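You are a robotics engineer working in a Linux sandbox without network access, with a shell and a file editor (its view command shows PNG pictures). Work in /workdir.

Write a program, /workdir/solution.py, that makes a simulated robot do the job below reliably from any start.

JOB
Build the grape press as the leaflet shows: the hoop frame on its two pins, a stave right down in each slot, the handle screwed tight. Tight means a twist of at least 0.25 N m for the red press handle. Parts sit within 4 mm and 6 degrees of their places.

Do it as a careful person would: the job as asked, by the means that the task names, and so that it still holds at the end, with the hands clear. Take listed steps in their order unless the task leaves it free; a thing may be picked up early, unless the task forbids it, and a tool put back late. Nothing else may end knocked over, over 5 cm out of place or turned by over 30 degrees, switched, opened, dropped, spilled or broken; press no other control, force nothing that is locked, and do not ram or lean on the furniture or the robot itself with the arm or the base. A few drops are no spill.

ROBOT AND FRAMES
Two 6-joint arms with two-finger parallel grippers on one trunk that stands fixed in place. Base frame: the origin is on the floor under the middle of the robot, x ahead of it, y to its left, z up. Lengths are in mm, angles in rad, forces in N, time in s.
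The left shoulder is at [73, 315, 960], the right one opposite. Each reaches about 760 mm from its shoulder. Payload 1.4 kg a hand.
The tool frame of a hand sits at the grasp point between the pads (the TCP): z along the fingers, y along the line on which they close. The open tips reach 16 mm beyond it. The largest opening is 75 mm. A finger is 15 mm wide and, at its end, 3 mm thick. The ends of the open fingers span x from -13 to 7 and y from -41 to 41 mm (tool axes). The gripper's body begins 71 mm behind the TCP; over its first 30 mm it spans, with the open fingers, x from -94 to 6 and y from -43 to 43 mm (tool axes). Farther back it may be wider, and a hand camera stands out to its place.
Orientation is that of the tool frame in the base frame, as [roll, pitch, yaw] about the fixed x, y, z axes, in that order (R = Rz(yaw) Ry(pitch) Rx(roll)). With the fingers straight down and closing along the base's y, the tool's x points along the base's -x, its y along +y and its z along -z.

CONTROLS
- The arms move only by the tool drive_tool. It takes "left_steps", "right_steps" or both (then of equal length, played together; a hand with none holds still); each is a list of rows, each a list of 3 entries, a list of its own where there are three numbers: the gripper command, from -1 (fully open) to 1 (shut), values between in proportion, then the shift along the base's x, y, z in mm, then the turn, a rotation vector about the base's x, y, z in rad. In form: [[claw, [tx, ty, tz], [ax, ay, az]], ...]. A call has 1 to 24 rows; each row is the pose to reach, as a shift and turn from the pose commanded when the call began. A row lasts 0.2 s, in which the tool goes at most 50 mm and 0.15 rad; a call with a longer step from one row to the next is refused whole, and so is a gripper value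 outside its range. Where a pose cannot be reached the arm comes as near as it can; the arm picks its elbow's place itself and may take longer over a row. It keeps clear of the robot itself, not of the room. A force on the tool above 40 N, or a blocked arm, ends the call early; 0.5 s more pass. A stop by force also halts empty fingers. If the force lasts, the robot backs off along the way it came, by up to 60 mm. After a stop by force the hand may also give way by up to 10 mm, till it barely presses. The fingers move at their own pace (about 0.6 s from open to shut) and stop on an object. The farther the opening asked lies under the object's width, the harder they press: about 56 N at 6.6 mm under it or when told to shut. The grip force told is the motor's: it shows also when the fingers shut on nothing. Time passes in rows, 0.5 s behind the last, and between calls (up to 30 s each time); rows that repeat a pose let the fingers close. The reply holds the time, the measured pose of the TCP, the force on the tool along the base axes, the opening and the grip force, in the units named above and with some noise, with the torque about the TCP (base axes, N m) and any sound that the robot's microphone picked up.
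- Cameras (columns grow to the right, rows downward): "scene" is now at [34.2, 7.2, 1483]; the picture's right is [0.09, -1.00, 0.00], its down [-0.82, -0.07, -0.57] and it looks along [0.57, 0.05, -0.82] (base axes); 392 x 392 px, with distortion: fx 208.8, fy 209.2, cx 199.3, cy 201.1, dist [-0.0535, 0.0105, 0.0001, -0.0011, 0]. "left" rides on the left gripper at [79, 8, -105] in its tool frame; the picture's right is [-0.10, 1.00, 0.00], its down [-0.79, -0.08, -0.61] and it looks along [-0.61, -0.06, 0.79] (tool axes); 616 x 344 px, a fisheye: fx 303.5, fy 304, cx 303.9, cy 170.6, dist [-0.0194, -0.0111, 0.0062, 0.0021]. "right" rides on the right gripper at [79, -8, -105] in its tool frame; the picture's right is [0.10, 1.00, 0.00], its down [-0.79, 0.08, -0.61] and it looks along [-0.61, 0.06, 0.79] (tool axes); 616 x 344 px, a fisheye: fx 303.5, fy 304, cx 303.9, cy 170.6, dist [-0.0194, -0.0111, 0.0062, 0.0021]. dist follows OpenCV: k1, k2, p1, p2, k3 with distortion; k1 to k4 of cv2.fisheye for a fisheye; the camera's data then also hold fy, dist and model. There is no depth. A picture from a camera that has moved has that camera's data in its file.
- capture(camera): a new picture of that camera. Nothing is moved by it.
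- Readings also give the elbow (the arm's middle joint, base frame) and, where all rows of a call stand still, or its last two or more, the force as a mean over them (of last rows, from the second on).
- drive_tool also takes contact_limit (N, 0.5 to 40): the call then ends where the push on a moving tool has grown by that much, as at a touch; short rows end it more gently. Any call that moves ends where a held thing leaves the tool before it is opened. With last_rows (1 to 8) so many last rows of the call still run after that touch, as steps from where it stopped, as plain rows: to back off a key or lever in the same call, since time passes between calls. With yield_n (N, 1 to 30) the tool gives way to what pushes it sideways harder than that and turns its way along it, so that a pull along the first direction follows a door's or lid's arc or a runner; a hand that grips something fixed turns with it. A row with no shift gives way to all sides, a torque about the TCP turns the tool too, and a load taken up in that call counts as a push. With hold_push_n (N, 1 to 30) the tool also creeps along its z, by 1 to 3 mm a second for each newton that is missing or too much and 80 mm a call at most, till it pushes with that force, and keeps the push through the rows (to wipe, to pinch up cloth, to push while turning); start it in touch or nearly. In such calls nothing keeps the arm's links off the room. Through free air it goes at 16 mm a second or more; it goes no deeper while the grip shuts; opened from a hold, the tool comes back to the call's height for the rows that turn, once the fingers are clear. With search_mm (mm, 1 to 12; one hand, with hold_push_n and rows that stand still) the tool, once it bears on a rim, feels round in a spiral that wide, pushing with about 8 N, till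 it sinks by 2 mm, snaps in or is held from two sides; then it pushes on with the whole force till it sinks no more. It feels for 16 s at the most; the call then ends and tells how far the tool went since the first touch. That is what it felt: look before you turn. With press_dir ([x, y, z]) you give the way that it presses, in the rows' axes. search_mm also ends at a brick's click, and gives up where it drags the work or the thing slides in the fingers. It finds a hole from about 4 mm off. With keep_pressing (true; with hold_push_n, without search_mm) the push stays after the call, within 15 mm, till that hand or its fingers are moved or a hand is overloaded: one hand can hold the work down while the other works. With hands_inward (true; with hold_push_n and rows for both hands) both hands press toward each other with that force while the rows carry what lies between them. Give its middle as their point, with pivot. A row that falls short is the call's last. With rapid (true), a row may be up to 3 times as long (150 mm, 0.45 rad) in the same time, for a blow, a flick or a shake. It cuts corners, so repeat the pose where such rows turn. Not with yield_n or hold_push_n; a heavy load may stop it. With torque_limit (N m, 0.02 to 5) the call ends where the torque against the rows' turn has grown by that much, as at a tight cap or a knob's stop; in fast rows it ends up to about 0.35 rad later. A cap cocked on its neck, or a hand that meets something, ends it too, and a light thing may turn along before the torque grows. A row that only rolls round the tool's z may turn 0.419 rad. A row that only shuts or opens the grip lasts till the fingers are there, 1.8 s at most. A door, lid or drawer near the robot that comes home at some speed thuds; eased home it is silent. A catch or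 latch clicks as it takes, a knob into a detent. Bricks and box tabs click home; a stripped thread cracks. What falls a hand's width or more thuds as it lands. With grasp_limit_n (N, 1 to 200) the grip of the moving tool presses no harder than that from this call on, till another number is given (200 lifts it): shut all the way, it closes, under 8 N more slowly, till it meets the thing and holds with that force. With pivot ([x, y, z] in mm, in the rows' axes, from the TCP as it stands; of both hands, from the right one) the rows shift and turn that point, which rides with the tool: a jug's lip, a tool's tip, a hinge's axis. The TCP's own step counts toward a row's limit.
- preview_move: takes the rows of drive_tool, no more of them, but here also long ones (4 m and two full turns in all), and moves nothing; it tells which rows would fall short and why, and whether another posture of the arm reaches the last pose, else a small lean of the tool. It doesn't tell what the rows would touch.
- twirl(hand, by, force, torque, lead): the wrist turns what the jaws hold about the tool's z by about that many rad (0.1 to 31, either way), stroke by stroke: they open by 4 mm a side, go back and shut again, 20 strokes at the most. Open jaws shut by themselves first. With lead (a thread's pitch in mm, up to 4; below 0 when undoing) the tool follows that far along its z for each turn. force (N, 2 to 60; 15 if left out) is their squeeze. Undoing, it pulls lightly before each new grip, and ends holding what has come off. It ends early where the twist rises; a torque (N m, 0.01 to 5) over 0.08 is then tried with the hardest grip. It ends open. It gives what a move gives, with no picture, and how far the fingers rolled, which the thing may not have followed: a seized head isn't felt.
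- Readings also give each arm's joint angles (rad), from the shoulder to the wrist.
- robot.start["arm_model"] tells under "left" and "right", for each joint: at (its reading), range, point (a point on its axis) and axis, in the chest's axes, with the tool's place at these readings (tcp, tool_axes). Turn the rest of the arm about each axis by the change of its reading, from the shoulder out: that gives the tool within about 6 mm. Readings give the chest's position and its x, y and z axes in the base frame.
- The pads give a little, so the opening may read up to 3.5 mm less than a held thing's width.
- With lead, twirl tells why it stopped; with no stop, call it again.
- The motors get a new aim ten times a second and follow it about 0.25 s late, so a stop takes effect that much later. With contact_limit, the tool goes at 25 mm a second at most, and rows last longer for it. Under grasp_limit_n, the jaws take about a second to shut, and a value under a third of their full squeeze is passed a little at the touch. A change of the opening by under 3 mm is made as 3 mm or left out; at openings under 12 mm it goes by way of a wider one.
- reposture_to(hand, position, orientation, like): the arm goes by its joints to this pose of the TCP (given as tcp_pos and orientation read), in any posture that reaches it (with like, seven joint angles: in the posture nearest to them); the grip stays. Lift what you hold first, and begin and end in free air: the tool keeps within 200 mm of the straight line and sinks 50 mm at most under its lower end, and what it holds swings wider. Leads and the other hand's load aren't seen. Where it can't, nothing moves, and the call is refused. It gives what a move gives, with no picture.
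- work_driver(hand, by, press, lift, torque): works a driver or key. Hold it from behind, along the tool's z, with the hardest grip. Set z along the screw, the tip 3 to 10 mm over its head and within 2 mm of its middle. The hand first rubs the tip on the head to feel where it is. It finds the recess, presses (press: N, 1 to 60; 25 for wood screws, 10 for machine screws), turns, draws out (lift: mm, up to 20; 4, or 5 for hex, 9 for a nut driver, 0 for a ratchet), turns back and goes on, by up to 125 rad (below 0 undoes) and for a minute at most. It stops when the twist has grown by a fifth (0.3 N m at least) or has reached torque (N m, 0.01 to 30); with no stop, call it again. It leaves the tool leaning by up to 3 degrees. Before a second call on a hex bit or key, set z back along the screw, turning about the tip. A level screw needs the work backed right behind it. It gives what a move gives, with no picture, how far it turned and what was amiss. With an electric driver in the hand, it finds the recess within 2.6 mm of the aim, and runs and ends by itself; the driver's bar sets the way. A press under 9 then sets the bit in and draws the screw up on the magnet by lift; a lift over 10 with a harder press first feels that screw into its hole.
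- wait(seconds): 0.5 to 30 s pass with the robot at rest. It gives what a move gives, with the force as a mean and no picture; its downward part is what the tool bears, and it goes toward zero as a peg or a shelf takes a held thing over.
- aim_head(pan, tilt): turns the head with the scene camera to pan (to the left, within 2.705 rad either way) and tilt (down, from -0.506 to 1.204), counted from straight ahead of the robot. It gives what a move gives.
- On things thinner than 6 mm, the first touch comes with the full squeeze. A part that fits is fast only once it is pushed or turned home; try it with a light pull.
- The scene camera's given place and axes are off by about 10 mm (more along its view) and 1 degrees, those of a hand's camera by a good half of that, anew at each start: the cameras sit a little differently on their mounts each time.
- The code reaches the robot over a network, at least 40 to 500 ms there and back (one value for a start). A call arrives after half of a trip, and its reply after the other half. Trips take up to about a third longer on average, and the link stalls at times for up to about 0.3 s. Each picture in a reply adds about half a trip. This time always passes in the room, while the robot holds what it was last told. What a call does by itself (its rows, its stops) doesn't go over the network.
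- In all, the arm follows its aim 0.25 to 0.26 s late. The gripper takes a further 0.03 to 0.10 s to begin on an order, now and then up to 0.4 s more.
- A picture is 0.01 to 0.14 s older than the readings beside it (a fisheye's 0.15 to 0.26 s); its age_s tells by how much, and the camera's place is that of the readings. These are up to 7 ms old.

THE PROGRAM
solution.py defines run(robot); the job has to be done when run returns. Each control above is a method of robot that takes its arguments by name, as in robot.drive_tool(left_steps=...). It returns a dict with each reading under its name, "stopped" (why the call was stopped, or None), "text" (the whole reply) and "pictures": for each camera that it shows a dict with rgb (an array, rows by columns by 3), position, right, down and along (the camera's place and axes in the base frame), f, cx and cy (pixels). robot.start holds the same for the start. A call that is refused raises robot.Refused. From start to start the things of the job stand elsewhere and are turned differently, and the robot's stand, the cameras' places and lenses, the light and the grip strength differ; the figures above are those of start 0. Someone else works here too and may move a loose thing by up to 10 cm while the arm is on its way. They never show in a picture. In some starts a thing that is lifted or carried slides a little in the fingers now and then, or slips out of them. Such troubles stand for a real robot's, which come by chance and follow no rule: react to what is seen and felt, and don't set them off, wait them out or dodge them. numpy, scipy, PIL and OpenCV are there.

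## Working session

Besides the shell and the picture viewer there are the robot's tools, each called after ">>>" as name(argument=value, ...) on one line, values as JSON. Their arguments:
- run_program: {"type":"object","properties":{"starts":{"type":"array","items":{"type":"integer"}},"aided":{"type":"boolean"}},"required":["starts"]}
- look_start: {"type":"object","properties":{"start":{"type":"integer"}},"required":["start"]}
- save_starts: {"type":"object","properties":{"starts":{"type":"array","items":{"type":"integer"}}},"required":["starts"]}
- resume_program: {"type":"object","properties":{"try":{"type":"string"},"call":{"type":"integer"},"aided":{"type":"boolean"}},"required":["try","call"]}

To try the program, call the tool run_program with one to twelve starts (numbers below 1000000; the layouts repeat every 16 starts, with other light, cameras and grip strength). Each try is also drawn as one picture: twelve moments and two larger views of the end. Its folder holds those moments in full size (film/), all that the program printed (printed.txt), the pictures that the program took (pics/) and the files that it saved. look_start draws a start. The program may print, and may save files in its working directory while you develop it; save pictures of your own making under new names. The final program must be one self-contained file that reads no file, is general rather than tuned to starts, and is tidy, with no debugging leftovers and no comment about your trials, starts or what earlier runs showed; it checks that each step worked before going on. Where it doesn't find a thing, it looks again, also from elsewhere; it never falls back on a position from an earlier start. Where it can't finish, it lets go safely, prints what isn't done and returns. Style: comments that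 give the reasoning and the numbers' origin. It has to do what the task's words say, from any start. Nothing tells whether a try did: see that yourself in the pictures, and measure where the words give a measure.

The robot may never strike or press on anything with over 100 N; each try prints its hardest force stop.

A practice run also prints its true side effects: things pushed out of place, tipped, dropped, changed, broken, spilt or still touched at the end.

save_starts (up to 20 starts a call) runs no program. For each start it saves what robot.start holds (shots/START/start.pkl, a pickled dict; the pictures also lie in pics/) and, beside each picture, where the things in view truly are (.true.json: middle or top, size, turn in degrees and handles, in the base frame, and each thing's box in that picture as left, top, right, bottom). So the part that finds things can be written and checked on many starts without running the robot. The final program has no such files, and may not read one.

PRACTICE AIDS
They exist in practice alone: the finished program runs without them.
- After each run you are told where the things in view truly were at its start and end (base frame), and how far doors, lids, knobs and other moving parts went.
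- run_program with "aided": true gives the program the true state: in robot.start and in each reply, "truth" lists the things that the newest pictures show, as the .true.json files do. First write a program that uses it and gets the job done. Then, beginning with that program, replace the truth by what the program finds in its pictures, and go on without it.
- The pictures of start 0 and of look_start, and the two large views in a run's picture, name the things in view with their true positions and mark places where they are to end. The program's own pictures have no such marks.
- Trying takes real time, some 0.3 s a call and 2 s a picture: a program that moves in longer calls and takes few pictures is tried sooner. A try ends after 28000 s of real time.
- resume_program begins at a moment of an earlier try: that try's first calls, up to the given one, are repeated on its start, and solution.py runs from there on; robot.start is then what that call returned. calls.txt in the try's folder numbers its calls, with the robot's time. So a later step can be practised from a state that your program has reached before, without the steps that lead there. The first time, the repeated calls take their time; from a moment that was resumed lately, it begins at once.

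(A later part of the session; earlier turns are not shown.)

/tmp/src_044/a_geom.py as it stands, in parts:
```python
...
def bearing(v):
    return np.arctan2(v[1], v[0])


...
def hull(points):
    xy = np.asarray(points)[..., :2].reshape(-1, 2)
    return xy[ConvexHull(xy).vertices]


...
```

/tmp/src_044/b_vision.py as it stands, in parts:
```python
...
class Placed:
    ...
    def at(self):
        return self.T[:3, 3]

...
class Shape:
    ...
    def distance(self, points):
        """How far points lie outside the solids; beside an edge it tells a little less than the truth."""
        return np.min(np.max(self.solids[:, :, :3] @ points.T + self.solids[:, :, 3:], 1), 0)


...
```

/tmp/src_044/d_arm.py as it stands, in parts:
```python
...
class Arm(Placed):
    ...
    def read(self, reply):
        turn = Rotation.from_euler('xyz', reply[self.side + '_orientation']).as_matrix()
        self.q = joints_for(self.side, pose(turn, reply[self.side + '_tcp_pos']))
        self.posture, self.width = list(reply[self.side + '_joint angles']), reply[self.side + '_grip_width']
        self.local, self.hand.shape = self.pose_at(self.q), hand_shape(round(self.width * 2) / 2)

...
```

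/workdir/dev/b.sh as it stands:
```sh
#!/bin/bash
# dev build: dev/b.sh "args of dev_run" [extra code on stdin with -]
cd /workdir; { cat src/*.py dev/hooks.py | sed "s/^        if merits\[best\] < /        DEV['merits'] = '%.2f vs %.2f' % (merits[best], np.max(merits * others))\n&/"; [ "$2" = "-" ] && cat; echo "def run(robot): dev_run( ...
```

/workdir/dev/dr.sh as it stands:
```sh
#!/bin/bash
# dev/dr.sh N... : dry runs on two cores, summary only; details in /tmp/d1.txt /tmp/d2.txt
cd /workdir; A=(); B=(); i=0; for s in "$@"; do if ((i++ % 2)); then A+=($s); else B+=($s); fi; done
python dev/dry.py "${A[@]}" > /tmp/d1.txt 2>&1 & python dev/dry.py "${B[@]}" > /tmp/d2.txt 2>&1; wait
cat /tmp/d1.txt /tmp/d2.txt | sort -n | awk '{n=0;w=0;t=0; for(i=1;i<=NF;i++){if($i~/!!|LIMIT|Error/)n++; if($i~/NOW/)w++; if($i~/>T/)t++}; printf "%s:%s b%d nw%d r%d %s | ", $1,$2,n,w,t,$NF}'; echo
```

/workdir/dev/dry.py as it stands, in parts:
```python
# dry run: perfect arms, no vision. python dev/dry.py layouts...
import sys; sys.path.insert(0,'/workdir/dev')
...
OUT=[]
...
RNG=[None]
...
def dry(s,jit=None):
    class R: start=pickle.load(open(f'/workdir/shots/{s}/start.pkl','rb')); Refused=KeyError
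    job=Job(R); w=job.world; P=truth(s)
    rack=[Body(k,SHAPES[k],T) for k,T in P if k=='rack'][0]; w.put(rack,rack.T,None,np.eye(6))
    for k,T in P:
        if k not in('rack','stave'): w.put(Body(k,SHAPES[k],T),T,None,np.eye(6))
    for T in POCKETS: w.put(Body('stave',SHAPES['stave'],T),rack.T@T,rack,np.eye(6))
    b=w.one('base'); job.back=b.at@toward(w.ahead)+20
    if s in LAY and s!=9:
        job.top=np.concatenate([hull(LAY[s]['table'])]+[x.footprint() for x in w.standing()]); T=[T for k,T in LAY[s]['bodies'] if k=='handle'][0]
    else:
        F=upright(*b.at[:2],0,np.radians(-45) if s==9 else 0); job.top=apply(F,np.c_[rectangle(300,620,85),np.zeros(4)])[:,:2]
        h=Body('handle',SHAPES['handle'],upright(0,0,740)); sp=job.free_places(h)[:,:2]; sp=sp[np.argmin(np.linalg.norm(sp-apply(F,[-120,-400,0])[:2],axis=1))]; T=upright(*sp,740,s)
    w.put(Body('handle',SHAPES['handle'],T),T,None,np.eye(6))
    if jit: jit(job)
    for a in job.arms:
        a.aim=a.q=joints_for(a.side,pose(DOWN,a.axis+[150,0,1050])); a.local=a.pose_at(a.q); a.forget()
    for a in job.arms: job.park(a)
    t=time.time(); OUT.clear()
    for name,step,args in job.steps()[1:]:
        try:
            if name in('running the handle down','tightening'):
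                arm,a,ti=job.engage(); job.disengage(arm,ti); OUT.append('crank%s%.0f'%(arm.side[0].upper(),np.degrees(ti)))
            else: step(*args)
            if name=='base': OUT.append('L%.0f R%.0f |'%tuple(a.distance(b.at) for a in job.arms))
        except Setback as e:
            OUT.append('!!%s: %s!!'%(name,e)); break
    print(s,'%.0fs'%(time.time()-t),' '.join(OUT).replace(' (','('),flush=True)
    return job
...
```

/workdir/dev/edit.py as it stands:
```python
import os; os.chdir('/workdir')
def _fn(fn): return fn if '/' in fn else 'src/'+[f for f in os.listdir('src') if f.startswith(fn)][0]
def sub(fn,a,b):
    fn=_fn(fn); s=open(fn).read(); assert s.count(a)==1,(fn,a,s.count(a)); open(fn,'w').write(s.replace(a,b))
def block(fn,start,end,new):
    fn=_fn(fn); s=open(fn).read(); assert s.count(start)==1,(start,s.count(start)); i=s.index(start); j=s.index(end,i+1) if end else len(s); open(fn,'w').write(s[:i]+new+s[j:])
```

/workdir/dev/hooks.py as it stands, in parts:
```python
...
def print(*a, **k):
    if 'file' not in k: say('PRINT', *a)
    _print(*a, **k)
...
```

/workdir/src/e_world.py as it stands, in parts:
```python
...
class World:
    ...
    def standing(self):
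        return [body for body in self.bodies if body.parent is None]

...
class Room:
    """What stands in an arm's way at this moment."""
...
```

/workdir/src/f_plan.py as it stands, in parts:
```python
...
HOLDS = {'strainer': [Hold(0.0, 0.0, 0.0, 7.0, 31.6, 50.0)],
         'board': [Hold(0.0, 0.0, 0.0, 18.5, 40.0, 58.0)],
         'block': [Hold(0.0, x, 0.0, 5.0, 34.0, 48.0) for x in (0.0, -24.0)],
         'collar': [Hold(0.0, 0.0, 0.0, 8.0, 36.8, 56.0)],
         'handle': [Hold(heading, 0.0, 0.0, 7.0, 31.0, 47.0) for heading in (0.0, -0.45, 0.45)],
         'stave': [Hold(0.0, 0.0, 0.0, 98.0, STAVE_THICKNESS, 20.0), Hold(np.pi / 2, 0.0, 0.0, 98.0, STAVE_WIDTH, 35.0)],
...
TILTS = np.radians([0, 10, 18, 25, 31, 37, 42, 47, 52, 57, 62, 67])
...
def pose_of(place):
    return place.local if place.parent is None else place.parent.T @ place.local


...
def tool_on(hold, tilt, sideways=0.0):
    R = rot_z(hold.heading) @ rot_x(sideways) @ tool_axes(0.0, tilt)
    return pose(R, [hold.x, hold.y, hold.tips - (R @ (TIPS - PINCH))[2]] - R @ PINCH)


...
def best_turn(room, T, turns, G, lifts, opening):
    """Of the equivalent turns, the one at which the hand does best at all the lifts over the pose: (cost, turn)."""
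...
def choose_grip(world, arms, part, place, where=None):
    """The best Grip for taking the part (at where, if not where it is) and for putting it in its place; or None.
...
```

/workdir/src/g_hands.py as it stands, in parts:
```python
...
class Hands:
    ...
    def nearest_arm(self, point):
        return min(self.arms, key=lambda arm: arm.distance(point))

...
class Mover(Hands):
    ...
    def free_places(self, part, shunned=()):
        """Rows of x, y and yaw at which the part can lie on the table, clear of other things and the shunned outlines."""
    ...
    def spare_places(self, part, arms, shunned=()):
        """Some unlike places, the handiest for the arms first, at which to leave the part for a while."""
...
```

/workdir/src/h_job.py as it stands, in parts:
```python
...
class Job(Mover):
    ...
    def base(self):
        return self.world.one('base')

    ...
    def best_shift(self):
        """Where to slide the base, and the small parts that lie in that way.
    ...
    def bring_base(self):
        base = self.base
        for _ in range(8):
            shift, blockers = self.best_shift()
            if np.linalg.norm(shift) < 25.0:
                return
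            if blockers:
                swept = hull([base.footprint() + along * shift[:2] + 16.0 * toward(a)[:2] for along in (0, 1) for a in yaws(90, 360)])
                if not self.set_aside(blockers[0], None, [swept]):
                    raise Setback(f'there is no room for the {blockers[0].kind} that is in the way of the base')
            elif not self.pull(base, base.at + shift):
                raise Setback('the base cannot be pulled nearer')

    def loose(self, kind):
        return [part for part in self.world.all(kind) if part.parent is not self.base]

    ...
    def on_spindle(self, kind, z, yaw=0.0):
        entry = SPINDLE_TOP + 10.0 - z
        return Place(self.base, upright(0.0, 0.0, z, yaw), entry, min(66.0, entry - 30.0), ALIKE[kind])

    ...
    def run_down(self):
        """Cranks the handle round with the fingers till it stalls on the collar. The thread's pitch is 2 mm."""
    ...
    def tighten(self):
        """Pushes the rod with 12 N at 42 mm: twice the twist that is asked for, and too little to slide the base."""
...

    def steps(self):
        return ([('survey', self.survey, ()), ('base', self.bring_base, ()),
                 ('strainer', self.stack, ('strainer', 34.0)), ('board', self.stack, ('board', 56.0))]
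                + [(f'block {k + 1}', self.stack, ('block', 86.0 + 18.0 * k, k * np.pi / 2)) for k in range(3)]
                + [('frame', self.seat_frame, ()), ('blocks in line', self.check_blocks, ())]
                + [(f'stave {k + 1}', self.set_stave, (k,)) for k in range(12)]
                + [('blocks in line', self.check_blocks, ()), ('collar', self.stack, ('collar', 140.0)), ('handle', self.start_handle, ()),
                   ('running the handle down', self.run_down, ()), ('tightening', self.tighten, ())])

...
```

```bash
cd /workdir && cat > /tmp/q1.py <<'E'
import sys; sys.path.insert(0,'/workdir/dev')
import dry; from dry import *
for sd in (17,33):
    dry.RNG[0]=np.random.default_rng(sd); job=dry(1) if callable(dry) else dry.dry(1)
E
cat > /tmp/q1.py <<'E'
import sys; sys.path.insert(0,'/workdir/dev')
import dry as D; from off import *
for sd in (17,33):
    D.RNG[0]=np.random.default_rng(sd); job=D.dry(1)
    if '!!' in D.OUT[-1]:
        w=job.world; print([(b.kind,b.at[:2].round(),round(np.degrees(b.yaw))) for b in w.standing()]); print(job.best_shift(), job.back, hull(job.top).round())
        place=job.on_spindle('block',86.0,0.0)
        for arm in w.arms:
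            room=Room(w,arm,ignore=w.arms)
            for t in TILTS[:-2]:
                print(arm.side,round(np.degrees(t)),[round(best_turn(room,pose_of(place),place.turns,tool_on(h,t),(place.slack,place.entry),48)[0],2) for h in HOLDS['block']],end='; ')
        print()
        for b in job.loose('block'):
            print(b.at,[bool(choose_grip(w,[a],b,None)) for a in w.arms],len(job.free_places(b)),[(p.local[:2,3].round(),round(np.degrees(bearing(p.local[:3,0])))) for p in job.spare_places(b,w.arms)[:6]])
E
python /tmp/q1.py | cut -c1-1500
```

```text
1 17s [base L t9 roll89 lw0.41 [-48.  14.]] [base L t9 roll-78 lw0.68 [-47.  16.]] L545 R651 | [strainer R t57 roll101 lw0.08 [-32. -38.]] stR52/0.32(0.37) boR52/0.36(0.33) [block R t37 roll3 lw0.59 [-24. -71.]] [block R t25 roll4 lw0.59 [-21. -45.]] !!block 1: no grip gets a block to its place!!
[('rack', array([501., 387.]), -86), ('base', array([569., 105.]), -87), ('block', array([ 550., -210.]), -62), ('block', array([ 521., -101.]), -100), ('block', array([456., -93.]), 81), ('collar', array([ 569., -322.]), -170), ('frame', array([694., 389.]), -69), ('handle', array([ 505., -339.]), 82)]
(array([-12.,  12.,   0.]), []) 695.5137844064096 [[1143.  760.]
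 [ 592.  760.]
 [ 508.  758.]
 [ 456.  756.]
 [ 440.  745.]
 [ 438.  713.]
 [ 432. -138.]
 [ 437. -493.]
 [ 442. -546.]
 [ 451. -549.]
 [ 536. -552.]
 [ 596. -554.]
 [ 838. -552.]
 [1095. -549.]
 [1139. -547.]
 [1149. -543.]
 [1157. -517.]
 [1161. -457.]
 [1161.  707.]
 [1157.  751.]]
left 0 [inf, inf]; left 10 [inf, inf]; left 18 [inf, inf]; left 25 [inf, inf]; left 31 [inf, inf]; left 37 [inf, inf]; left 42 [inf, inf]; left 47 [inf, inf]; left 52 [inf, inf]; left 57 [np.float64(0.98), np.float64(1.11)]; right 0 [inf, inf]; right 10 [inf, inf]; right 18 [inf, inf]; right 25 [inf, inf]; right 31 [inf, inf]; right 37 [inf, inf]; right 42 [inf, inf]; right 47 [inf, inf]; right 52 [inf, inf]; right 57 [inf, inf]; 
[ 550.  -210.1  740. ] [False, True] 3789 [(array([610., -75.]), 140), (array([ 505., -195.]), 140), (array([625., -60.]), 160), (array([ 610., -120.]), 140), (array([610., -45.]), 0), (array([ 475., -210.]), 100)]
[ 521. -101.  740.] [False, True] 3597 [(array([550., -60.]), 140), (array([ 550., -105.]), 140), (array([535., -75.]), 120), (array([565., -75.]), 160), (array([550., -45.]), 0), (array([595., -75.]), 140)]
[456. -93. 740.] [True, True] 3446 [(array([475., -45.]), 80), (array([610., -75.]), 140), (array([625., -60.]), 160), (array([ 610., -120.]), 140), (array([610., -45.]), 0), (array([ 475., -210.]), 100)]
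1 18s [base L t9 roll89 lw0.41 [-48.  14.]] [base L t9 roll-69 lw0.73 [-49.  10.]] L525 R648 | [strainer R t57 roll101 lw0.08 [-32. -38.]] [strainer R t42 roll-0 lw0.26 [-73. -17.]] stR37/0.25>T(1.08) stR52/0.83(0.41) boR52/0.36(0.37) blL31/0.38(0.22) blR18/0.50>T(0.44) blL31/0.79(0.54) [block R t37 roll3 lw0.59 [-60. -45.]] blR18/0.22>T(0.44) blL42/1.09(0.40) frL52/0.23>T(0.97) frR57/0.87(0.36) stL62/0.71 w390/0.9(0.59) stL47/1.20 w390/1.0(0.52) stL47/0.91 w390/1.0(0.61) stL47/1.13 w390/0.8(0.52) stL62/0.57 w450/0.4(0.58) stL25/0.83(1.02) stL37/0.33 w390/0.9(0.71) stL52/0.72 w390/0.8(0.42) stL31/0.95 w390/1.0(0.67) stL25/0.86(0.65) stL31/0.96 w390/0.6(0.66) stL52/0.73 w390/0.7(0.40) stL25/0.84(1.02) stL37/0.33 w390/0.8(0.71) coR52/0.97(0.41) haR52/0.66(0.22) crankL40 crankL40
```

```bash
cd /workdir && python - <<'E'
exec(open('/workdir/dev/edit.py').read())
sub('h','''            if np.linalg.norm(shift) < 25.0:
                return
''','''            # A pull is good to about 15 mm, so a short one pays only at the end of the reach.
            if np.linalg.norm(shift) < (25.0 if self.nearest_arm(base.at).distance(base.at) < 525.0 else 10.0):
                return
''')
sub('h','''    def steps(self):
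''','''    def screw_tight(self):
        self.run_down()
        self.tighten()

    def steps(self):
''')
sub('h','''('handle', self.start_handle, ()),
                   ('running the handle down', self.run_down, ()), ('tightening', self.tighten, ())])''','''('handle', self.start_handle, ()),
                   ('handle tight', self.screw_tight, ())])''')
sub('dev/dry.py',"if name in('running the handle down','tightening'):","if name=='handle tight':")
E
dev/dr.sh 17 33 49 65 81 97 113 129 27 43 59 75 91 107; dev/b.sh ""
```

```text
1:10s b0 nw0 r1 crankL40 | 1:13s b0 nw0 r2 crankL40 | 1:13s b0 nw0 r3 crankL40 | 1:13s b0 nw0 r2 crankL40 | 1:14s b0 nw0 r3 crankL40 | 1:17s b0 nw0 r4 crankL40 | 1:18s b0 nw0 r4 crankL40 | 1:21s b2 nw0 r1 place!! | 11:12s b0 nw0 r1 crankR40 | 11:12s b0 nw0 r1 crankR40 | 11:12s b0 nw0 r1 crankR40 | 11:13s b0 nw0 r1 crankR40 | 11:14s b0 nw0 r1 crankR40 | 11:14s b0 nw0 r1 crankR40 | 
```

```bash
cd /workdir && grep -h '!!' /tmp/d?.txt; grep -hn "^1 " /tmp/d?.txt | cut -c1-200
```

```text
1 21s [base L t9 roll89 lw0.41 [-48.  14.]] [base L t10 roll24 lw0.71 [-60.  12.]] L520 R648 | [strainer R t57 roll101 lw0.08 [-32. -38.]] [strainer R t42 roll-0 lw0.29 [-73. -18.]] stR42/0.40>T(0.98) stR52/0.83(0.41) boR52/0.36(0.36) [block R t37 roll3 lw0.59 [-24. -71.]] [block R t25 roll4 lw0.42 [-31. -68.]] !!block 1: no grip gets a block to its place!!
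1:1 17s [base L t9 roll89 lw0.41 [-48.  14.]] [base L t9 roll-69 lw0.73 [-49.  10.]] L525 R648 | [strainer R t57 roll101 lw0.08 [-32. -38.]] [strainer R t42 roll-0 lw0.26 [-73. -17.]] stR37/0.25>T(1.0
2:1 14s [base L t9 roll89 lw0.41 [-48.  14.]] [base L t10 roll24 lw0.74 [-48.  12.]] L514 R649 | [strainer R t57 roll101 lw0.08 [-32. -38.]] stR52/0.40(0.40) boR52/0.36(0.36) blR18/0.50>T(0.33) blL42/
3:1 18s [base L t9 roll89 lw0.41 [-48.  14.]] [base L t10 roll27 lw0.62 [-72.  12.]] [base L t10 roll53 lw0.73 [-12.  12.]] L510 R624 | [strainer R t57 roll101 lw0.08 [-32. -38.]] [strainer R t42 roll
4:1 10s [base L t9 roll89 lw0.41 [-48.  14.]] [base L t0 roll-81 lw0.48 [-60.  24.]] [base L t10 roll-19 lw0.57 [-12. -12.]] [base L t10 roll51 lw0.73 [-12.  12.]] L512 R635 | [strainer R t57 roll101 
1:1 13s [base L t9 roll89 lw0.41 [-48.  14.]] [base L t9 roll-78 lw0.68 [-47.  16.]] [base L t10 roll56 lw0.70 [-12.  12.]] L524 R649 | [strainer R t57 roll101 lw0.08 [-32. -38.]] stR52/0.47(0.40) boR
2:1 21s [base L t9 roll89 lw0.41 [-48.  14.]] [base L t10 roll24 lw0.71 [-60.  12.]] L520 R648 | [strainer R t57 roll101 lw0.08 [-32. -38.]] [strainer R t42 roll-0 lw0.29 [-73. -18.]] stR42/0.40>T(0.9
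3:1 13s [base L t9 roll89 lw0.41 [-48.  14.]] [base L t9 roll77 lw0.71 [-46.  19.]] [base L t10 roll56 lw0.71 [-12.  12.]] L527 R647 | [strainer R t57 roll101 lw0.08 [-32. -38.]] stR52/0.42(0.42) boR5
4:1 13s [base L t9 roll89 lw0.41 [-48.  14.]] [base L t0 roll81 lw0.51 [-48.  24.]] L529 R650 | [strainer R t57 roll101 lw0.08 [-32. -38.]] stR52/0.33(0.38) boR52/0.36(0.34) blR18/0.50>T(0.50) blL47/0
```

```bash
cd /workdir && sed -i 's/for sd in (17,33)/for sd in (49,)/; s/, job.back, hull(job.top).round())/)/' /tmp/q1.py && python /tmp/q1.py | cut -c1-1100 | sed 's/np.float64//g;s/array//g'
```

```text
1 20s [base L t9 roll89 lw0.41 [-48.  14.]] [base L t10 roll24 lw0.71 [-60.  12.]] L520 R648 | [strainer R t57 roll101 lw0.08 [-32. -38.]] [strainer R t42 roll-0 lw0.29 [-73. -18.]] stR42/0.40>T(0.98) stR52/0.83(0.41) boR52/0.36(0.36) [block R t37 roll3 lw0.59 [-24. -71.]] [block R t25 roll4 lw0.42 [-31. -68.]] !!block 1: no grip gets a block to its place!!
[('rack', ([501., 387.]), -86), ('base', ([549., 125.]), -100), ('block', ([ 564., -248.]), -70), ('block', ([ 521., -101.]), -100), ('block', ([456., -93.]), 81), ('collar', ([ 569., -322.]), -170), ('frame', ([694., 389.]), -69), ('handle', ([ 505., -339.]), 82)]
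(([0., 0., 0.]), [])
left 0 [inf, inf]; left 10 [inf, inf]; left 18 [inf, inf]; left 25 [inf, inf]; left 31 [inf, inf]; left 37 [inf, inf]; left 42 [inf, inf]; left 47 [inf, inf]; left 52 [inf, inf]; left 57 [inf, inf]; right 0 [inf, inf]; right 10 [inf, inf]; right 18 [inf, inf]; right 25 [inf, inf]; right 31 [inf, inf]; right 37 [inf, inf]; right 42 [inf, inf]; right 47 [inf, inf]; right 52 [inf, inf]; right 57 [inf, (0.49)]; 
[ 564.2 -247.7  740. ] [False, True] 3911 [(([595., -45.]), 140), (([625., -30.]), 160), (([ 505., -195.]), 140), (([610., -90.]), 140), (([640., -45.]), 140), (([595., -75.]), 120)]
[ 521. -101.  740.] [False, True] 3866 [(([505., -15.]), 160), (([535., -45.]), 140), (([550., -30.]), 160), (([550., -90.]), 140), (([580., -45.]), 140), (([535., -75.]), 120)]
[456. -93. 740.] [True, True] 3557 [(([475., -45.]), 80), (([595., -45.]), 140), (([625., -30.]), 160), (([610., -90.]), 140), (([640., -45.]), 140), (([595., -75.]), 120)]
```

```bash
cd /workdir && grep -h "MISFIT block" runs/041_*/log.txt runs/037_*/log.txt | awk '{if($10>2.5)print}' | cut -c1-100; grep -h "MISFIT block" runs/041_*/log.txt runs/037_*/log.txt | wc -l; df -h /workdir | tail -1
```

```text
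 353.6 c183 MISFIT block high -0.4 tilt 0.4 turn 2.7 xy [ 0.2 -0.2]
 485.5 c255 MISFIT block high -0.4 tilt 0.7 turn 2.7 xy [ 0.2 -0.5]
 363.6 c174 MISFIT block high 1.2 tilt 0.2 turn 3.6 xy [-0.  -0.1]
 642.6 c330 MISFIT block high 1.5 tilt 0.8 turn 4.1 xy [-1.1  0.7]
 251.3 c118 MISFIT block high 1.4 tilt 0.6 turn 3.2 xy [0.  0.7]
 472.9 c217 MISFIT block high 0.9 tilt 0.9 turn 3.7 xy [-0.8  0.4]
1171.0 c554 MISFIT block high -4.3 tilt 0.5 turn 6.7 xy [ 0.7 -0.5]
 283.4 c123 MISFIT block high 1.6 tilt 0.4 turn 3.6 xy [0.  1.1]
 640.9 c293 MISFIT block high 2.9 tilt 0.8 turn 3.6 xy [ 0.2 -1.1]
153
/dev/vda        252G  3.8G   78G   5% /
```

>>> run_program(starts=[137,134,131,135,139,129,153,130,132,138,140,145])

```text
start 137: the program ran to its end; ended at 1323 s after 690 calls; force stops 0; side effects: none; picture: runs/045_start137/film.png
truly, at the start (base frame, mm): grape press base middle [409.0, -409.0, 830.0], turned -135.0 degrees; steel strainer middle [376.0, -654.0, 751.0], turned 42.0 degrees; round pressing board middle [282.0, -786.0, 755.0], turned 148.0 degrees; pressing block middle [252.0, -551.0, 749.0], turned 120.0 degrees; pressing block middle [122.0, -516.0, 749.0], turned 8.0 degrees; pressing block middle [253.0, -324.0, 749.0], turned -141.0 degrees; brass thrust collar middle [183.0, -636.0, 751.0], turned -36.0 degrees; slotted hoop frame middle [642.0, -267.0, 782.0], turned -152.0 degrees; oak stave middle [588.0, -17.0, 802.0], turned -132.0 degrees; oak stave middle [560.0, -49.0, 802.0], turned -132.0 degrees; oak stave middle [532.0, -80.0, 802.0], turned -132.0 degrees; oak stave middle [504.0, -111.0, 802.0], turned -132.0 degrees; oak stave middle [476.0, -142.0, 802.0], turned -132.0 degrees; oak stave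 middle [448.0, -174.0, 802.0], turned -132.0 degrees; oak stave middle [627.0, -52.0, 802.0], turned -132.0 degrees; oak stave middle [599.0, -83.0, 802.0], turned -132.0 degrees
truly, at the end (base frame, mm): grape press base middle [410.0, -409.0, 830.0], turned -135.0 degrees; steel strainer middle [416.0, -417.0, 785.0], turned 64.0 degrees; round pressing board middle [417.0, -417.0, 811.0], turned -156.0 degrees; pressing block middle [419.0, -417.0, 853.0], turned 134.0 degrees; pressing block middle [416.0, -418.0, 871.0], turned 45.0 degrees; pressing block middle [418.0, -417.0, 835.0], turned 44.0 degrees; brass thrust collar middle [417.0, -416.0, 891.0], turned 2.0 degrees; slotted hoop frame middle [418.0, -417.0, 816.0], turned -135.0 degrees; oak stave middle [370.0, -465.0, 832.0], turned 135.0 degrees; oak stave middle [400.0, -482.0, 832.0], turned 165.0 degrees; oak stave middle [466.0, -465.0, 832.0], turned -135.0 degrees; oak stave middle [483.0, -399.0, 832.0], turned 105.0 degrees; oak stave middle [435.0, -351.0, 832.0], turned 165.0 degrees; oak stave middle [352.0, -399.0, 832.0], turned -105.0 degrees; oak stave middle [370.0, -369.0, 832.0], turned -135.0 degrees; oak stave middle [436.0, -483.0, 832.0], turned -165.0 degrees
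stave 2: stopped in row 5 (right hand): the held thing left the tool; the commanded pose is now the measured one
collar: stopped in row 15 (right hand): the held thing left the tool; the commanded pose is now the measured one
The press is built.

start 134: the program ran to its end; ended at 1660 s after 712 calls; force stops 0; side effects: none; picture: runs/045_start134/film.png
truly, at the start (base frame, mm): grape press base middle [479.0, 3.0, 830.0], turned -87.0 degrees; steel strainer middle [622.0, -216.0, 751.0], turned -93.0 degrees; round pressing board middle [600.0, -350.0, 755.0], turned -90.0 degrees; pressing block middle [745.0, -374.0, 749.0], turned 125.0 degrees; pressing block middle [382.0, -182.0, 749.0], turned -94.0 degrees; pressing block middle [448.0, -310.0, 749.0], turned -82.0 degrees; brass thrust collar middle [515.0, -209.0, 751.0], turned 67.0 degrees; slotted hoop frame middle [566.0, 287.0, 782.0], turned -96.0 degrees; oak stave middle [371.0, 402.0, 802.0], turned -90.0 degrees; oak stave middle [371.0, 360.0, 802.0], turned -90.0 degrees; oak stave middle [371.0, 318.0, 802.0], turned -90.0 degrees; oak stave middle [371.0, 276.0, 802.0], turned -90.0 degrees; oak stave middle [371.0, 234.0, 802.0], turned -90.0 degrees; oak stave middle [371.0, 192.0, 802.0], turned -90.0 degrees; oak stave middle [423.0, 402.0, 802.0], turned -90.0 degrees; oak stave middle [423.0, 360.0, 802.0], turned -90.0 degrees
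truly, at the end (base frame, mm): grape press base middle [449.0, 11.0, 830.0], turned -90.0 degrees; steel strainer middle [459.0, 11.0, 785.0], turned -65.0 degrees; round pressing board middle [459.0, 11.0, 811.0], turned -53.0 degrees; pressing block middle [461.0, 11.0, 871.0], turned -93.0 degrees; pressing block middle [460.0, 11.0, 835.0], turned -88.0 degrees; pressing block middle [459.0, 12.0, 853.0], turned 1.0 degrees; brass thrust collar middle [459.0, 11.0, 891.0], turned 90.0 degrees; slotted hoop frame middle [460.0, 11.0, 816.0], turned -89.0 degrees; oak stave middle [460.0, -56.0, 832.0], turned -179.0 degrees; oak stave middle [519.0, -22.0, 832.0], turned -119.0 degrees; oak stave middle [518.0, 46.0, 832.0], turned 121.0 degrees; oak stave middle [459.0, 79.0, 832.0], turned -179.0 degrees; oak stave middle [400.0, 45.0, 832.0], turned -119.0 degrees; oak stave middle [401.0, -23.0, 832.0], turned -60.0 degrees; oak stave middle [494.0, -47.0, 832.0], turned -150.0 degrees; oak stave middle [527.0, 12.0, 832.0], turned -90.0 degrees
The press is built.

start 131: the program ran to its end; ended at 1890 s after 890 calls; force stops 0; side effects: none; picture: runs/045_start131/film.png
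truly, at the start (base frame, mm): grape press base middle [573.0, 50.0, 830.0], turned -92.0 degrees; steel strainer middle [632.0, -168.0, 751.0], turned -90.0 degrees; round pressing board middle [674.0, -317.0, 755.0], turned -89.0 degrees; pressing block middle [736.0, -188.0, 749.0], turned -96.0 degrees; pressing block middle [544.0, -409.0, 749.0], turned -111.0 degrees; pressing block middle [455.0, -247.0, 749.0], turned -3.0 degrees; brass thrust collar middle [522.0, -111.0, 751.0], turned -147.0 degrees; slotted hoop frame middle [664.0, 348.0, 782.0], turned -75.0 degrees; oak stave middle [413.0, 473.0, 802.0], turned -85.0 degrees; oak stave middle [417.0, 431.0, 802.0], turned -85.0 degrees; oak stave middle [420.0, 390.0, 802.0], turned -85.0 degrees; oak stave middle [424.0, 348.0, 802.0], turned -85.0 degrees; oak stave middle [427.0, 306.0, 802.0], turned -85.0 degrees; oak stave middle [431.0, 264.0, 802.0], turned -85.0 degrees; oak stave middle [465.0, 478.0, 802.0], turned -85.0 degrees; oak stave middle [469.0, 436.0, 802.0], turned -85.0 degrees
truly, at the end (base frame, mm): grape press base middle [487.0, 98.0, 830.0], turned -90.0 degrees; round pressing board middle [498.0, 97.0, 811.0], turned -50.0 degrees; pressing block middle [497.0, 98.0, 871.0], turned -88.0 degrees; pressing block middle [498.0, 97.0, 853.0], turned 179.0 degrees; pressing block middle [498.0, 98.0, 835.0], turned 86.0 degrees; brass thrust collar middle [497.0, 98.0, 891.0], turned -141.0 degrees; slotted hoop frame middle [498.0, 98.0, 816.0], turned 90.0 degrees; oak stave middle [498.0, 30.0, 832.0], turned 180.0 degrees; oak stave middle [557.0, 64.0, 832.0], turned -120.0 degrees; oak stave middle [557.0, 132.0, 832.0], turned -60.0 degrees; oak stave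 middle [499.0, 166.0, 832.0], turned 180.0 degrees; oak stave middle [440.0, 132.0, 832.0], turned -120.0 degrees; oak stave middle [439.0, 64.0, 832.0], turned -60.0 degrees; oak stave middle [532.0, 39.0, 832.0], turned -151.0 degrees; oak stave middle [566.0, 98.0, 832.0], turned -90.0 degrees; oak stave middle [533.0, 157.0, 832.0], turned 150.0 degrees
frame: the frame does not go on its pins
frame: the frame does not go on its pins
The press is built.

start 135: the program ran to its end; ended at 1295 s after 651 calls; force stops 0; side effects: none; picture: runs/045_start135/film.png
truly, at the start (base frame, mm): grape press base middle [408.0, 57.0, 830.0], turned -88.0 degrees; steel strainer middle [536.0, -158.0, 751.0], turned 174.0 degrees; round pressing board middle [484.0, -389.0, 755.0], turned 129.0 degrees; pressing block middle [418.0, -136.0, 749.0], turned -83.0 degrees; pressing block middle [342.0, -186.0, 749.0], turned -107.0 degrees; pressing block middle [258.0, -170.0, 749.0], turned 64.0 degrees; brass thrust collar middle [456.0, -264.0, 751.0], turned -69.0 degrees; slotted hoop frame middle [490.0, 339.0, 782.0], turned -97.0 degrees; oak stave middle [263.0, 443.0, 802.0], turned -81.0 degrees; oak stave middle [269.0, 402.0, 802.0], turned -81.0 degrees; oak stave middle [276.0, 360.0, 802.0], turned -81.0 degrees; oak stave middle [282.0, 319.0, 802.0], turned -81.0 degrees; oak stave middle [288.0, 277.0, 802.0], turned -81.0 degrees; oak stave middle [295.0, 236.0, 802.0], turned -81.0 degrees; oak stave middle [315.0, 451.0, 802.0], turned -81.0 degrees; oak stave middle [321.0, 410.0, 802.0], turned -81.0 degrees
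truly, at the end (base frame, mm): grape press base middle [408.0, 57.0, 830.0], turned -89.0 degrees; steel strainer middle [418.0, 58.0, 785.0], turned -156.0 degrees; round pressing board middle [418.0, 58.0, 811.0], turned -173.0 degrees; pressing block middle [419.0, 58.0, 835.0], turned -87.0 degrees; pressing block middle [420.0, 59.0, 853.0], turned -180.0 degrees; pressing block middle [420.0, 57.0, 871.0], turned 93.0 degrees; brass thrust collar middle [420.0, 57.0, 891.0], turned -32.0 degrees; slotted hoop frame middle [419.0, 58.0, 816.0], turned -88.0 degrees; oak stave middle [421.0, -10.0, 832.0], turned -178.0 degrees; oak stave middle [479.0, 26.0, 832.0], turned -118.0 degrees; oak stave middle [477.0, 94.0, 832.0], turned 122.0 degrees; oak stave middle [417.0, 126.0, 832.0], turned -179.0 degrees; oak stave middle [359.0, 91.0, 832.0], turned -118.0 degrees; oak stave middle [361.0, 23.0, 832.0], turned -58.0 degrees; oak stave middle [454.0, 0.0, 832.0], turned -149.0 degrees; oak stave middle [486.0, 60.0, 832.0], turned -88.0 degrees
block 1: stopped in row 6 (right hand): the held thing left the tool; the commanded pose is now the measured one
The press is built.

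start 139: the program ran to its end; ended at 1436 s after 741 calls; force stops 0; side effects: none; picture: runs/045_start139/film.png
truly, at the start (base frame, mm): grape press base middle [586.0, -104.0, 830.0], turned -98.0 degrees; steel strainer middle [670.0, -305.0, 751.0], turned -90.0 degrees; round pressing board middle [757.0, -455.0, 755.0], turned 54.0 degrees; pressing block middle [554.0, -309.0, 749.0], turned -83.0 degrees; pressing block middle [498.0, -295.0, 749.0], turned -90.0 degrees; pressing block middle [420.0, -299.0, 749.0], turned 100.0 degrees; brass thrust collar middle [622.0, -464.0, 751.0], turned -73.0 degrees; slotted hoop frame middle [655.0, 157.0, 782.0], turned -95.0 degrees; oak stave middle [461.0, 312.0, 802.0], turned -93.0 degrees; oak stave middle [458.0, 270.0, 802.0], turned -93.0 degrees; oak stave middle [456.0, 228.0, 802.0], turned -93.0 degrees; oak stave middle [454.0, 186.0, 802.0], turned -93.0 degrees; oak stave middle [452.0, 144.0, 802.0], turned -93.0 degrees; oak stave middle [450.0, 102.0, 802.0], turned -93.0 degrees; oak stave middle [512.0, 309.0, 802.0], turned -93.0 degrees; oak stave middle [510.0, 267.0, 802.0], turned -93.0 degrees
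truly, at the end (base frame, mm): grape press base middle [502.0, -73.0, 830.0], turned -104.0 degrees; steel strainer middle [511.0, -76.0, 785.0], turned -63.0 degrees; round pressing board middle [512.0, -76.0, 811.0], turned 111.0 degrees; pressing block middle [513.0, -74.0, 853.0], turned -15.0 degrees; pressing block middle [512.0, -76.0, 835.0], turned -104.0 degrees; pressing block middle [514.0, -77.0, 871.0], turned -105.0 degrees; brass thrust collar middle [512.0, -75.0, 891.0], turned -13.0 degrees; slotted hoop frame middle [513.0, -76.0, 816.0], turned -104.0 degrees; oak stave middle [531.0, -141.0, 832.0], turned -164.0 degrees; oak stave middle [578.0, -92.0, 832.0], turned -104.0 degrees; oak stave middle [560.0, -26.0, 832.0], turned -44.0 degrees; oak stave middle [496.0, -141.0, 832.0], turned 166.0 degrees; oak stave middle [448.0, -94.0, 832.0], turned -74.0 degrees; oak stave middle [561.0, -123.0, 832.0], turned -134.0 degrees; oak stave middle [494.0, -10.0, 832.0], turned -164.0 degrees; oak stave middle [464.0, -28.0, 832.0], turned -134.0 degrees
The press is built.

start 129: the program ran to its end; ended at 1538 s after 818 calls; force stops 0; side effects: none; picture: runs/045_start129/film.png
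truly, at the start (base frame, mm): grape press base middle [658.0, 88.0, 830.0], turned -86.0 degrees; steel strainer middle [754.0, -110.0, 751.0], turned -83.0 degrees; round pressing board middle [732.0, -276.0, 755.0], turned -52.0 degrees; pressing block middle [621.0, -101.0, 749.0], turned -72.0 degrees; pressing block middle [521.0, -101.0, 749.0], turned -100.0 degrees; pressing block middle [456.0, -93.0, 749.0], turned 81.0 degrees; brass thrust collar middle [569.0, -322.0, 751.0], turned -170.0 degrees; slotted hoop frame middle [694.0, 389.0, 782.0], turned -69.0 degrees; oak stave middle [468.0, 490.0, 802.0], turned -86.0 degrees; oak stave middle [471.0, 448.0, 802.0], turned -86.0 degrees; oak stave middle [474.0, 406.0, 802.0], turned -86.0 degrees; oak stave middle [477.0, 364.0, 802.0], turned -86.0 degrees; oak stave middle [480.0, 322.0, 802.0], turned -86.0 degrees; oak stave middle [483.0, 280.0, 802.0], turned -86.0 degrees; oak stave middle [519.0, 493.0, 802.0], turned -86.0 degrees; oak stave middle [523.0, 452.0, 802.0], turned -86.0 degrees
truly, at the end (base frame, mm): grape press base middle [534.0, 95.0, 830.0], turned -88.0 degrees; steel strainer middle [544.0, 95.0, 785.0], turned -68.0 degrees; round pressing board middle [545.0, 97.0, 811.0], turned -11.0 degrees; pressing block middle [547.0, 97.0, 871.0], turned 94.0 degrees; pressing block middle [546.0, 97.0, 835.0], turned 90.0 degrees; pressing block middle [544.0, 97.0, 853.0], turned -177.0 degrees; brass thrust collar middle [546.0, 96.0, 891.0], turned -129.0 degrees; slotted hoop frame middle [545.0, 96.0, 816.0], turned -88.0 degrees; oak stave middle [548.0, 28.0, 832.0], turned -178.0 degrees; oak stave middle [605.0, 64.0, 832.0], turned -118.0 degrees; oak stave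 middle [602.0, 132.0, 832.0], turned -58.0 degrees; oak stave middle [577.0, 156.0, 832.0], turned 152.0 degrees; oak stave middle [485.0, 128.0, 832.0], turned -118.0 degrees; oak stave middle [487.0, 60.0, 832.0], turned -58.0 degrees; oak stave middle [581.0, 39.0, 832.0], turned -148.0 degrees; oak stave middle [613.0, 99.0, 832.0], turned -88.0 degrees
The press is built.

start 153: the program ran to its end; ended at 1295 s after 668 calls; force stops 0; side effects: none; picture: runs/045_start153/film.png
truly, at the start (base frame, mm): grape press base middle [410.0, -409.0, 830.0], turned -135.0 degrees; steel strainer middle [376.0, -653.0, 751.0], turned 42.0 degrees; round pressing board middle [282.0, -785.0, 755.0], turned 148.0 degrees; pressing block middle [253.0, -551.0, 749.0], turned 120.0 degrees; pressing block middle [122.0, -516.0, 749.0], turned 8.0 degrees; pressing block middle [253.0, -324.0, 749.0], turned -141.0 degrees; brass thrust collar middle [183.0, -636.0, 751.0], turned -36.0 degrees; slotted hoop frame middle [642.0, -267.0, 782.0], turned -152.0 degrees; oak stave middle [588.0, -17.0, 802.0], turned -132.0 degrees; oak stave middle [560.0, -48.0, 802.0], turned -132.0 degrees; oak stave middle [532.0, -80.0, 802.0], turned -132.0 degrees; oak stave middle [504.0, -111.0, 802.0], turned -132.0 degrees; oak stave middle [476.0, -142.0, 802.0], turned -132.0 degrees; oak stave middle [448.0, -173.0, 802.0], turned -132.0 degrees; oak stave middle [627.0, -52.0, 802.0], turned -132.0 degrees; oak stave middle [599.0, -83.0, 802.0], turned -132.0 degrees
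truly, at the end (base frame, mm): grape press base middle [410.0, -409.0, 830.0], turned -135.0 degrees; steel strainer middle [417.0, -416.0, 785.0], turned 75.0 degrees; round pressing board middle [419.0, -417.0, 811.0], turned -156.0 degrees; pressing block middle [418.0, -416.0, 853.0], turned 137.0 degrees; pressing block middle [419.0, -417.0, 871.0], turned 46.0 degrees; pressing block middle [418.0, -417.0, 835.0], turned 43.0 degrees; brass thrust collar middle [418.0, -417.0, 891.0], turned 18.0 degrees; slotted hoop frame middle [418.0, -417.0, 816.0], turned -135.0 degrees; oak stave middle [370.0, -465.0, 832.0], turned 135.0 degrees; oak stave middle [400.0, -482.0, 832.0], turned 165.0 degrees; oak stave middle [466.0, -465.0, 832.0], turned -135.0 degrees; oak stave middle [484.0, -399.0, 832.0], turned 105.0 degrees; oak stave middle [436.0, -351.0, 832.0], turned 165.0 degrees; oak stave middle [353.0, -399.0, 832.0], turned -106.0 degrees; oak stave middle [370.0, -368.0, 832.0], turned -135.0 degrees; oak stave middle [436.0, -482.0, 832.0], turned -165.0 degrees
The press is built.

start 130: the program ran to its end; ended at 626 s after 296 calls; force stops 0; side effects: none; picture: runs/045_start130/film.png
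truly, at the start (base frame, mm): grape press base middle [494.0, 52.0, 830.0], turned -96.0 degrees; steel strainer middle [563.0, -190.0, 751.0], turned -117.0 degrees; round pressing board middle [544.0, -385.0, 755.0], turned 178.0 degrees; pressing block middle [306.0, 70.0, 749.0], turned -83.0 degrees; pressing block middle [443.0, -150.0, 749.0], turned -101.0 degrees; pressing block middle [308.0, -155.0, 749.0], turned -89.0 degrees; brass thrust collar middle [406.0, -384.0, 751.0], turned -57.0 degrees; slotted hoop frame middle [544.0, 310.0, 782.0], turned -98.0 degrees; oak stave middle [340.0, 461.0, 802.0], turned -92.0 degrees; oak stave middle [338.0, 419.0, 802.0], turned -92.0 degrees; oak stave middle [337.0, 377.0, 802.0], turned -92.0 degrees; oak stave middle [335.0, 335.0, 802.0], turned -92.0 degrees; oak stave middle [334.0, 293.0, 802.0], turned -92.0 degrees; oak stave middle [332.0, 251.0, 802.0], turned -92.0 degrees; oak stave middle [392.0, 459.0, 802.0], turned -92.0 degrees; oak stave middle [390.0, 417.0, 802.0], turned -92.0 degrees
truly, at the end (base frame, mm): grape press base middle [434.0, 41.0, 830.0], turned -96.0 degrees; steel strainer middle [444.0, 39.0, 785.0], turned -94.0 degrees; round pressing board middle [446.0, 39.0, 811.0], turned -109.0 degrees; pressing block middle [446.0, 39.0, 871.0], turned -94.0 degrees; pressing block middle [446.0, 39.0, 835.0], turned -68.0 degrees; pressing block middle [444.0, 39.0, 853.0], turned 26.0 degrees; brass thrust collar middle [406.0, -384.0, 751.0], turned -57.0 degrees; slotted hoop frame middle [445.0, 41.0, 816.0], turned -96.0 degrees; oak stave middle [340.0, 461.0, 802.0], turned -92.0 degrees; oak stave middle [338.0, 419.0, 802.0], turned -92.0 degrees; oak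 stave middle [337.0, 377.0, 802.0], turned -92.0 degrees; oak stave middle [335.0, 335.0, 802.0], turned -92.0 degrees; oak stave middle [334.0, 293.0, 802.0], turned -92.0 degrees; oak stave middle [332.0, 251.0, 802.0], turned -92.0 degrees; oak stave middle [392.0, 459.0, 802.0], turned -92.0 degrees; oak stave middle [390.0, 417.0, 802.0], turned -92.0 degrees
blocks in line: the block is not to be seen where it should be
blocks in line: the block is not to be seen where it should be
blocks in line: the block is not to be seen where it should be
blocks in line: the block is not to be seen where it should be
blocks in line: the block is not to be seen where it should be
blocks in line: the block is not to be seen where it should be
ments): job.withdraw(); raise RuntimeError('gave up ' + name)
                                                               ^^^^^^^^^^^^^^^^^^^^^^^^^^^^^^^^^^^^^
RuntimeError: gave up blocks in line

start 132: the program ran to its end; ended at 1153 s after 613 calls; force stops 0; side effects: none; picture: runs/045_start132/film.png
truly, at the start (base frame, mm): grape press base middle [486.0, 107.0, 830.0], turned -86.0 degrees; steel strainer middle [620.0, -127.0, 751.0], turned -91.0 degrees; round pressing board middle [624.0, -309.0, 755.0], turned -78.0 degrees; pressing block middle [452.0, -318.0, 749.0], turned -40.0 degrees; pressing block middle [426.0, -90.0, 749.0], turned -104.0 degrees; pressing block middle [343.0, -77.0, 749.0], turned -91.0 degrees; brass thrust collar middle [427.0, -196.0, 751.0], turned 65.0 degrees; slotted hoop frame middle [503.0, 393.0, 782.0], turned -92.0 degrees; oak stave middle [321.0, 510.0, 802.0], turned -90.0 degrees; oak stave middle [321.0, 468.0, 802.0], turned -90.0 degrees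; oak stave middle [321.0, 426.0, 802.0], turned -90.0 degrees; oak stave middle [321.0, 384.0, 802.0], turned -90.0 degrees; oak stave middle [321.0, 342.0, 802.0], turned -90.0 degrees; oak stave middle [321.0, 300.0, 802.0], turned -90.0 degrees; oak stave middle [373.0, 510.0, 802.0], turned -90.0 degrees; oak stave middle [373.0, 468.0, 802.0], turned -90.0 degrees
truly, at the end (base frame, mm): grape press base middle [407.0, 88.0, 830.0], turned -85.0 degrees; steel strainer middle [417.0, 88.0, 785.0], turned -58.0 degrees; round pressing board middle [417.0, 88.0, 811.0], turned -31.0 degrees; pressing block middle [419.0, 89.0, 871.0], turned 98.0 degrees; pressing block middle [417.0, 90.0, 835.0], turned -85.0 degrees; pressing block middle [418.0, 90.0, 853.0], turned 6.0 degrees; brass thrust collar middle [420.0, 88.0, 891.0], turned 96.0 degrees; slotted hoop frame middle [418.0, 89.0, 816.0], turned -85.0 degrees; oak stave middle [425.0, 21.0, 832.0], turned -175.0 degrees; oak stave middle [480.0, 60.0, 832.0], turned -115.0 degrees; oak stave middle [474.0, 128.0, 832.0], turned 126.0 degrees; oak stave middle [412.0, 157.0, 832.0], turned -175.0 degrees; oak stave middle [357.0, 117.0, 832.0], turned -115.0 degrees; oak stave middle [363.0, 50.0, 832.0], turned -55.0 degrees; oak stave middle [457.0, 33.0, 832.0], turned -145.0 degrees; oak stave middle [486.0, 95.0, 832.0], turned -85.0 degrees
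The press is built.

start 138: the program ran to its end; ended at 1408 s after 705 calls; force stops 0; side effects: none; picture: runs/045_start138/film.png
truly, at the start (base frame, mm): grape press base middle [527.0, -7.0, 830.0], turned -96.0 degrees; steel strainer middle [620.0, -208.0, 751.0], turned -97.0 degrees; round pressing board middle [702.0, -409.0, 755.0], turned -30.0 degrees; pressing block middle [499.0, -209.0, 749.0], turned -93.0 degrees; pressing block middle [434.0, -223.0, 749.0], turned -90.0 degrees; pressing block middle [350.0, -171.0, 749.0], turned 88.0 degrees; brass thrust collar middle [543.0, -335.0, 751.0], turned -169.0 degrees; slotted hoop frame middle [606.0, 295.0, 782.0], turned -95.0 degrees; oak stave middle [408.0, 384.0, 802.0], turned -90.0 degrees; oak stave middle [408.0, 342.0, 802.0], turned -90.0 degrees; oak stave middle [407.0, 300.0, 802.0], turned -90.0 degrees; oak stave middle [407.0, 258.0, 802.0], turned -90.0 degrees; oak stave middle [407.0, 216.0, 802.0], turned -90.0 degrees; oak stave middle [407.0, 174.0, 802.0], turned -90.0 degrees; oak stave middle [460.0, 384.0, 802.0], turned -90.0 degrees; oak stave middle [460.0, 342.0, 802.0], turned -90.0 degrees
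truly, at the end (base frame, mm): grape press base middle [440.0, 4.0, 830.0], turned -97.0 degrees; steel strainer middle [450.0, 2.0, 785.0], turned -76.0 degrees; round pressing board middle [450.0, 2.0, 811.0], turned 9.0 degrees; pressing block middle [451.0, 3.0, 853.0], turned 174.0 degrees; pressing block middle [452.0, 3.0, 871.0], turned -98.0 degrees; pressing block middle [453.0, 1.0, 835.0], turned 85.0 degrees; brass thrust collar middle [451.0, 2.0, 891.0], turned -129.0 degrees; slotted hoop frame middle [451.0, 3.0, 816.0], turned -97.0 degrees; oak stave middle [443.0, -64.0, 832.0], turned 173.0 degrees; oak stave middle [505.0, -37.0, 832.0], turned -127.0 degrees; oak stave middle [513.0, 30.0, 832.0], turned -67.0 degrees; oak stave middle [492.0, 58.0, 832.0], turned -37.0 degrees; oak stave middle [397.0, 44.0, 832.0], turned -127.0 degrees; oak stave middle [389.0, -24.0, 832.0], turned -67.0 degrees; oak stave middle [477.0, -59.0, 832.0], turned -157.0 degrees; oak stave middle [518.0, -5.0, 832.0], turned -97.0 degrees
handle tight: the handle did not stand up to the push
The press is built.

start 140: the program ran to its end; ended at 1405 s after 694 calls; force stops 0; side effects: none; picture: runs/045_start140/film.png
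truly, at the start (base frame, mm): grape press base middle [476.0, -50.0, 830.0], turned -90.0 degrees; steel strainer middle [555.0, -268.0, 751.0], turned -88.0 degrees; round pressing board middle [640.0, -463.0, 755.0], turned -24.0 degrees; pressing block middle [659.0, -28.0, 749.0], turned -63.0 degrees; pressing block middle [394.0, -265.0, 749.0], turned -115.0 degrees; pressing block middle [308.0, -72.0, 749.0], turned 93.0 degrees; brass thrust collar middle [678.0, -342.0, 751.0], turned -121.0 degrees; slotted hoop frame middle [554.0, 218.0, 782.0], turned -93.0 degrees; oak stave middle [354.0, 343.0, 802.0], turned -95.0 degrees; oak stave middle [350.0, 302.0, 802.0], turned -95.0 degrees; oak stave middle [347.0, 260.0, 802.0], turned -95.0 degrees; oak stave middle [343.0, 218.0, 802.0], turned -95.0 degrees; oak stave middle [340.0, 176.0, 802.0], turned -95.0 degrees; oak stave middle [336.0, 134.0, 802.0], turned -95.0 degrees; oak stave middle [405.0, 339.0, 802.0], turned -95.0 degrees; oak stave middle [402.0, 297.0, 802.0], turned -95.0 degrees
truly, at the end (base frame, mm): grape press base middle [407.0, -38.0, 830.0], turned -93.0 degrees; round pressing board middle [416.0, -39.0, 811.0], turned 26.0 degrees; pressing block middle [418.0, -37.0, 871.0], turned -94.0 degrees; pressing block middle [417.0, -38.0, 835.0], turned -94.0 degrees; pressing block middle [418.0, -38.0, 853.0], turned -6.0 degrees; brass thrust collar middle [419.0, -38.0, 891.0], turned -72.0 degrees; slotted hoop frame middle [418.0, -39.0, 816.0], turned 87.0 degrees; oak stave middle [415.0, -106.0, 832.0], turned 177.0 degrees; oak stave middle [475.0, -76.0, 832.0], turned -123.0 degrees; oak stave middle [478.0, -8.0, 832.0], turned -63.0 degrees; oak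 stave middle [421.0, 30.0, 832.0], turned 177.0 degrees; oak stave middle [361.0, -1.0, 832.0], turned -123.0 degrees; oak stave middle [358.0, -69.0, 832.0], turned -63.0 degrees; oak stave middle [449.0, -99.0, 832.0], turned -153.0 degrees; oak stave middle [486.0, -43.0, 832.0], turned -93.0 degrees; oak stave middle [455.0, 18.0, 832.0], turned -33.0 degrees
The press is built.

start 145: the program ran to its end; ended at 1601 s after 828 calls; force stops 0; side effects: none; picture: runs/045_start145/film.png
truly, at the start (base frame, mm): grape press base middle [658.0, 88.0, 830.0], turned -86.0 degrees; steel strainer middle [754.0, -110.0, 751.0], turned -83.0 degrees; round pressing board middle [732.0, -276.0, 755.0], turned -52.0 degrees; pressing block middle [621.0, -101.0, 749.0], turned -72.0 degrees; pressing block middle [521.0, -101.0, 749.0], turned -100.0 degrees; pressing block middle [456.0, -93.0, 749.0], turned 81.0 degrees; brass thrust collar middle [569.0, -322.0, 751.0], turned -170.0 degrees; slotted hoop frame middle [694.0, 389.0, 782.0], turned -69.0 degrees; oak stave middle [468.0, 490.0, 802.0], turned -86.0 degrees; oak stave middle [471.0, 448.0, 802.0], turned -86.0 degrees; oak stave middle [474.0, 406.0, 802.0], turned -86.0 degrees; oak stave middle [477.0, 364.0, 802.0], turned -86.0 degrees; oak stave middle [480.0, 322.0, 802.0], turned -86.0 degrees; oak stave middle [483.0, 280.0, 802.0], turned -86.0 degrees; oak stave middle [519.0, 493.0, 802.0], turned -86.0 degrees; oak stave middle [523.0, 452.0, 802.0], turned -86.0 degrees
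truly, at the end (base frame, mm): grape press base middle [544.0, 123.0, 830.0], turned -89.0 degrees; round pressing board middle [554.0, 124.0, 811.0], turned 0.0 degrees; pressing block middle [555.0, 124.0, 871.0], turned 93.0 degrees; pressing block middle [554.0, 122.0, 835.0], turned 93.0 degrees; pressing block middle [554.0, 124.0, 853.0], turned -178.0 degrees; brass thrust collar middle [553.0, 123.0, 891.0], turned -121.0 degrees; slotted hoop frame middle [555.0, 124.0, 816.0], turned -89.0 degrees; oak stave middle [556.0, 56.0, 832.0], turned -180.0 degrees; oak stave middle [614.0, 91.0, 832.0], turned -119.0 degrees; oak stave middle [612.0, 159.0, 832.0], turned -59.0 degrees; oak stave middle [587.0, 183.0, 832.0], turned 151.0 degrees; oak stave middle [554.0, 192.0, 832.0], turned 1.0 degrees; oak stave middle [497.0, 89.0, 832.0], turned -59.0 degrees; oak stave middle [590.0, 66.0, 832.0], turned -149.0 degrees; oak stave middle [622.0, 125.0, 832.0], turned -89.0 degrees; oak stave middle [520.0, 182.0, 832.0], turned -149.0 degrees
handle: the handle is not to be seen where it should be
The press is built.
```

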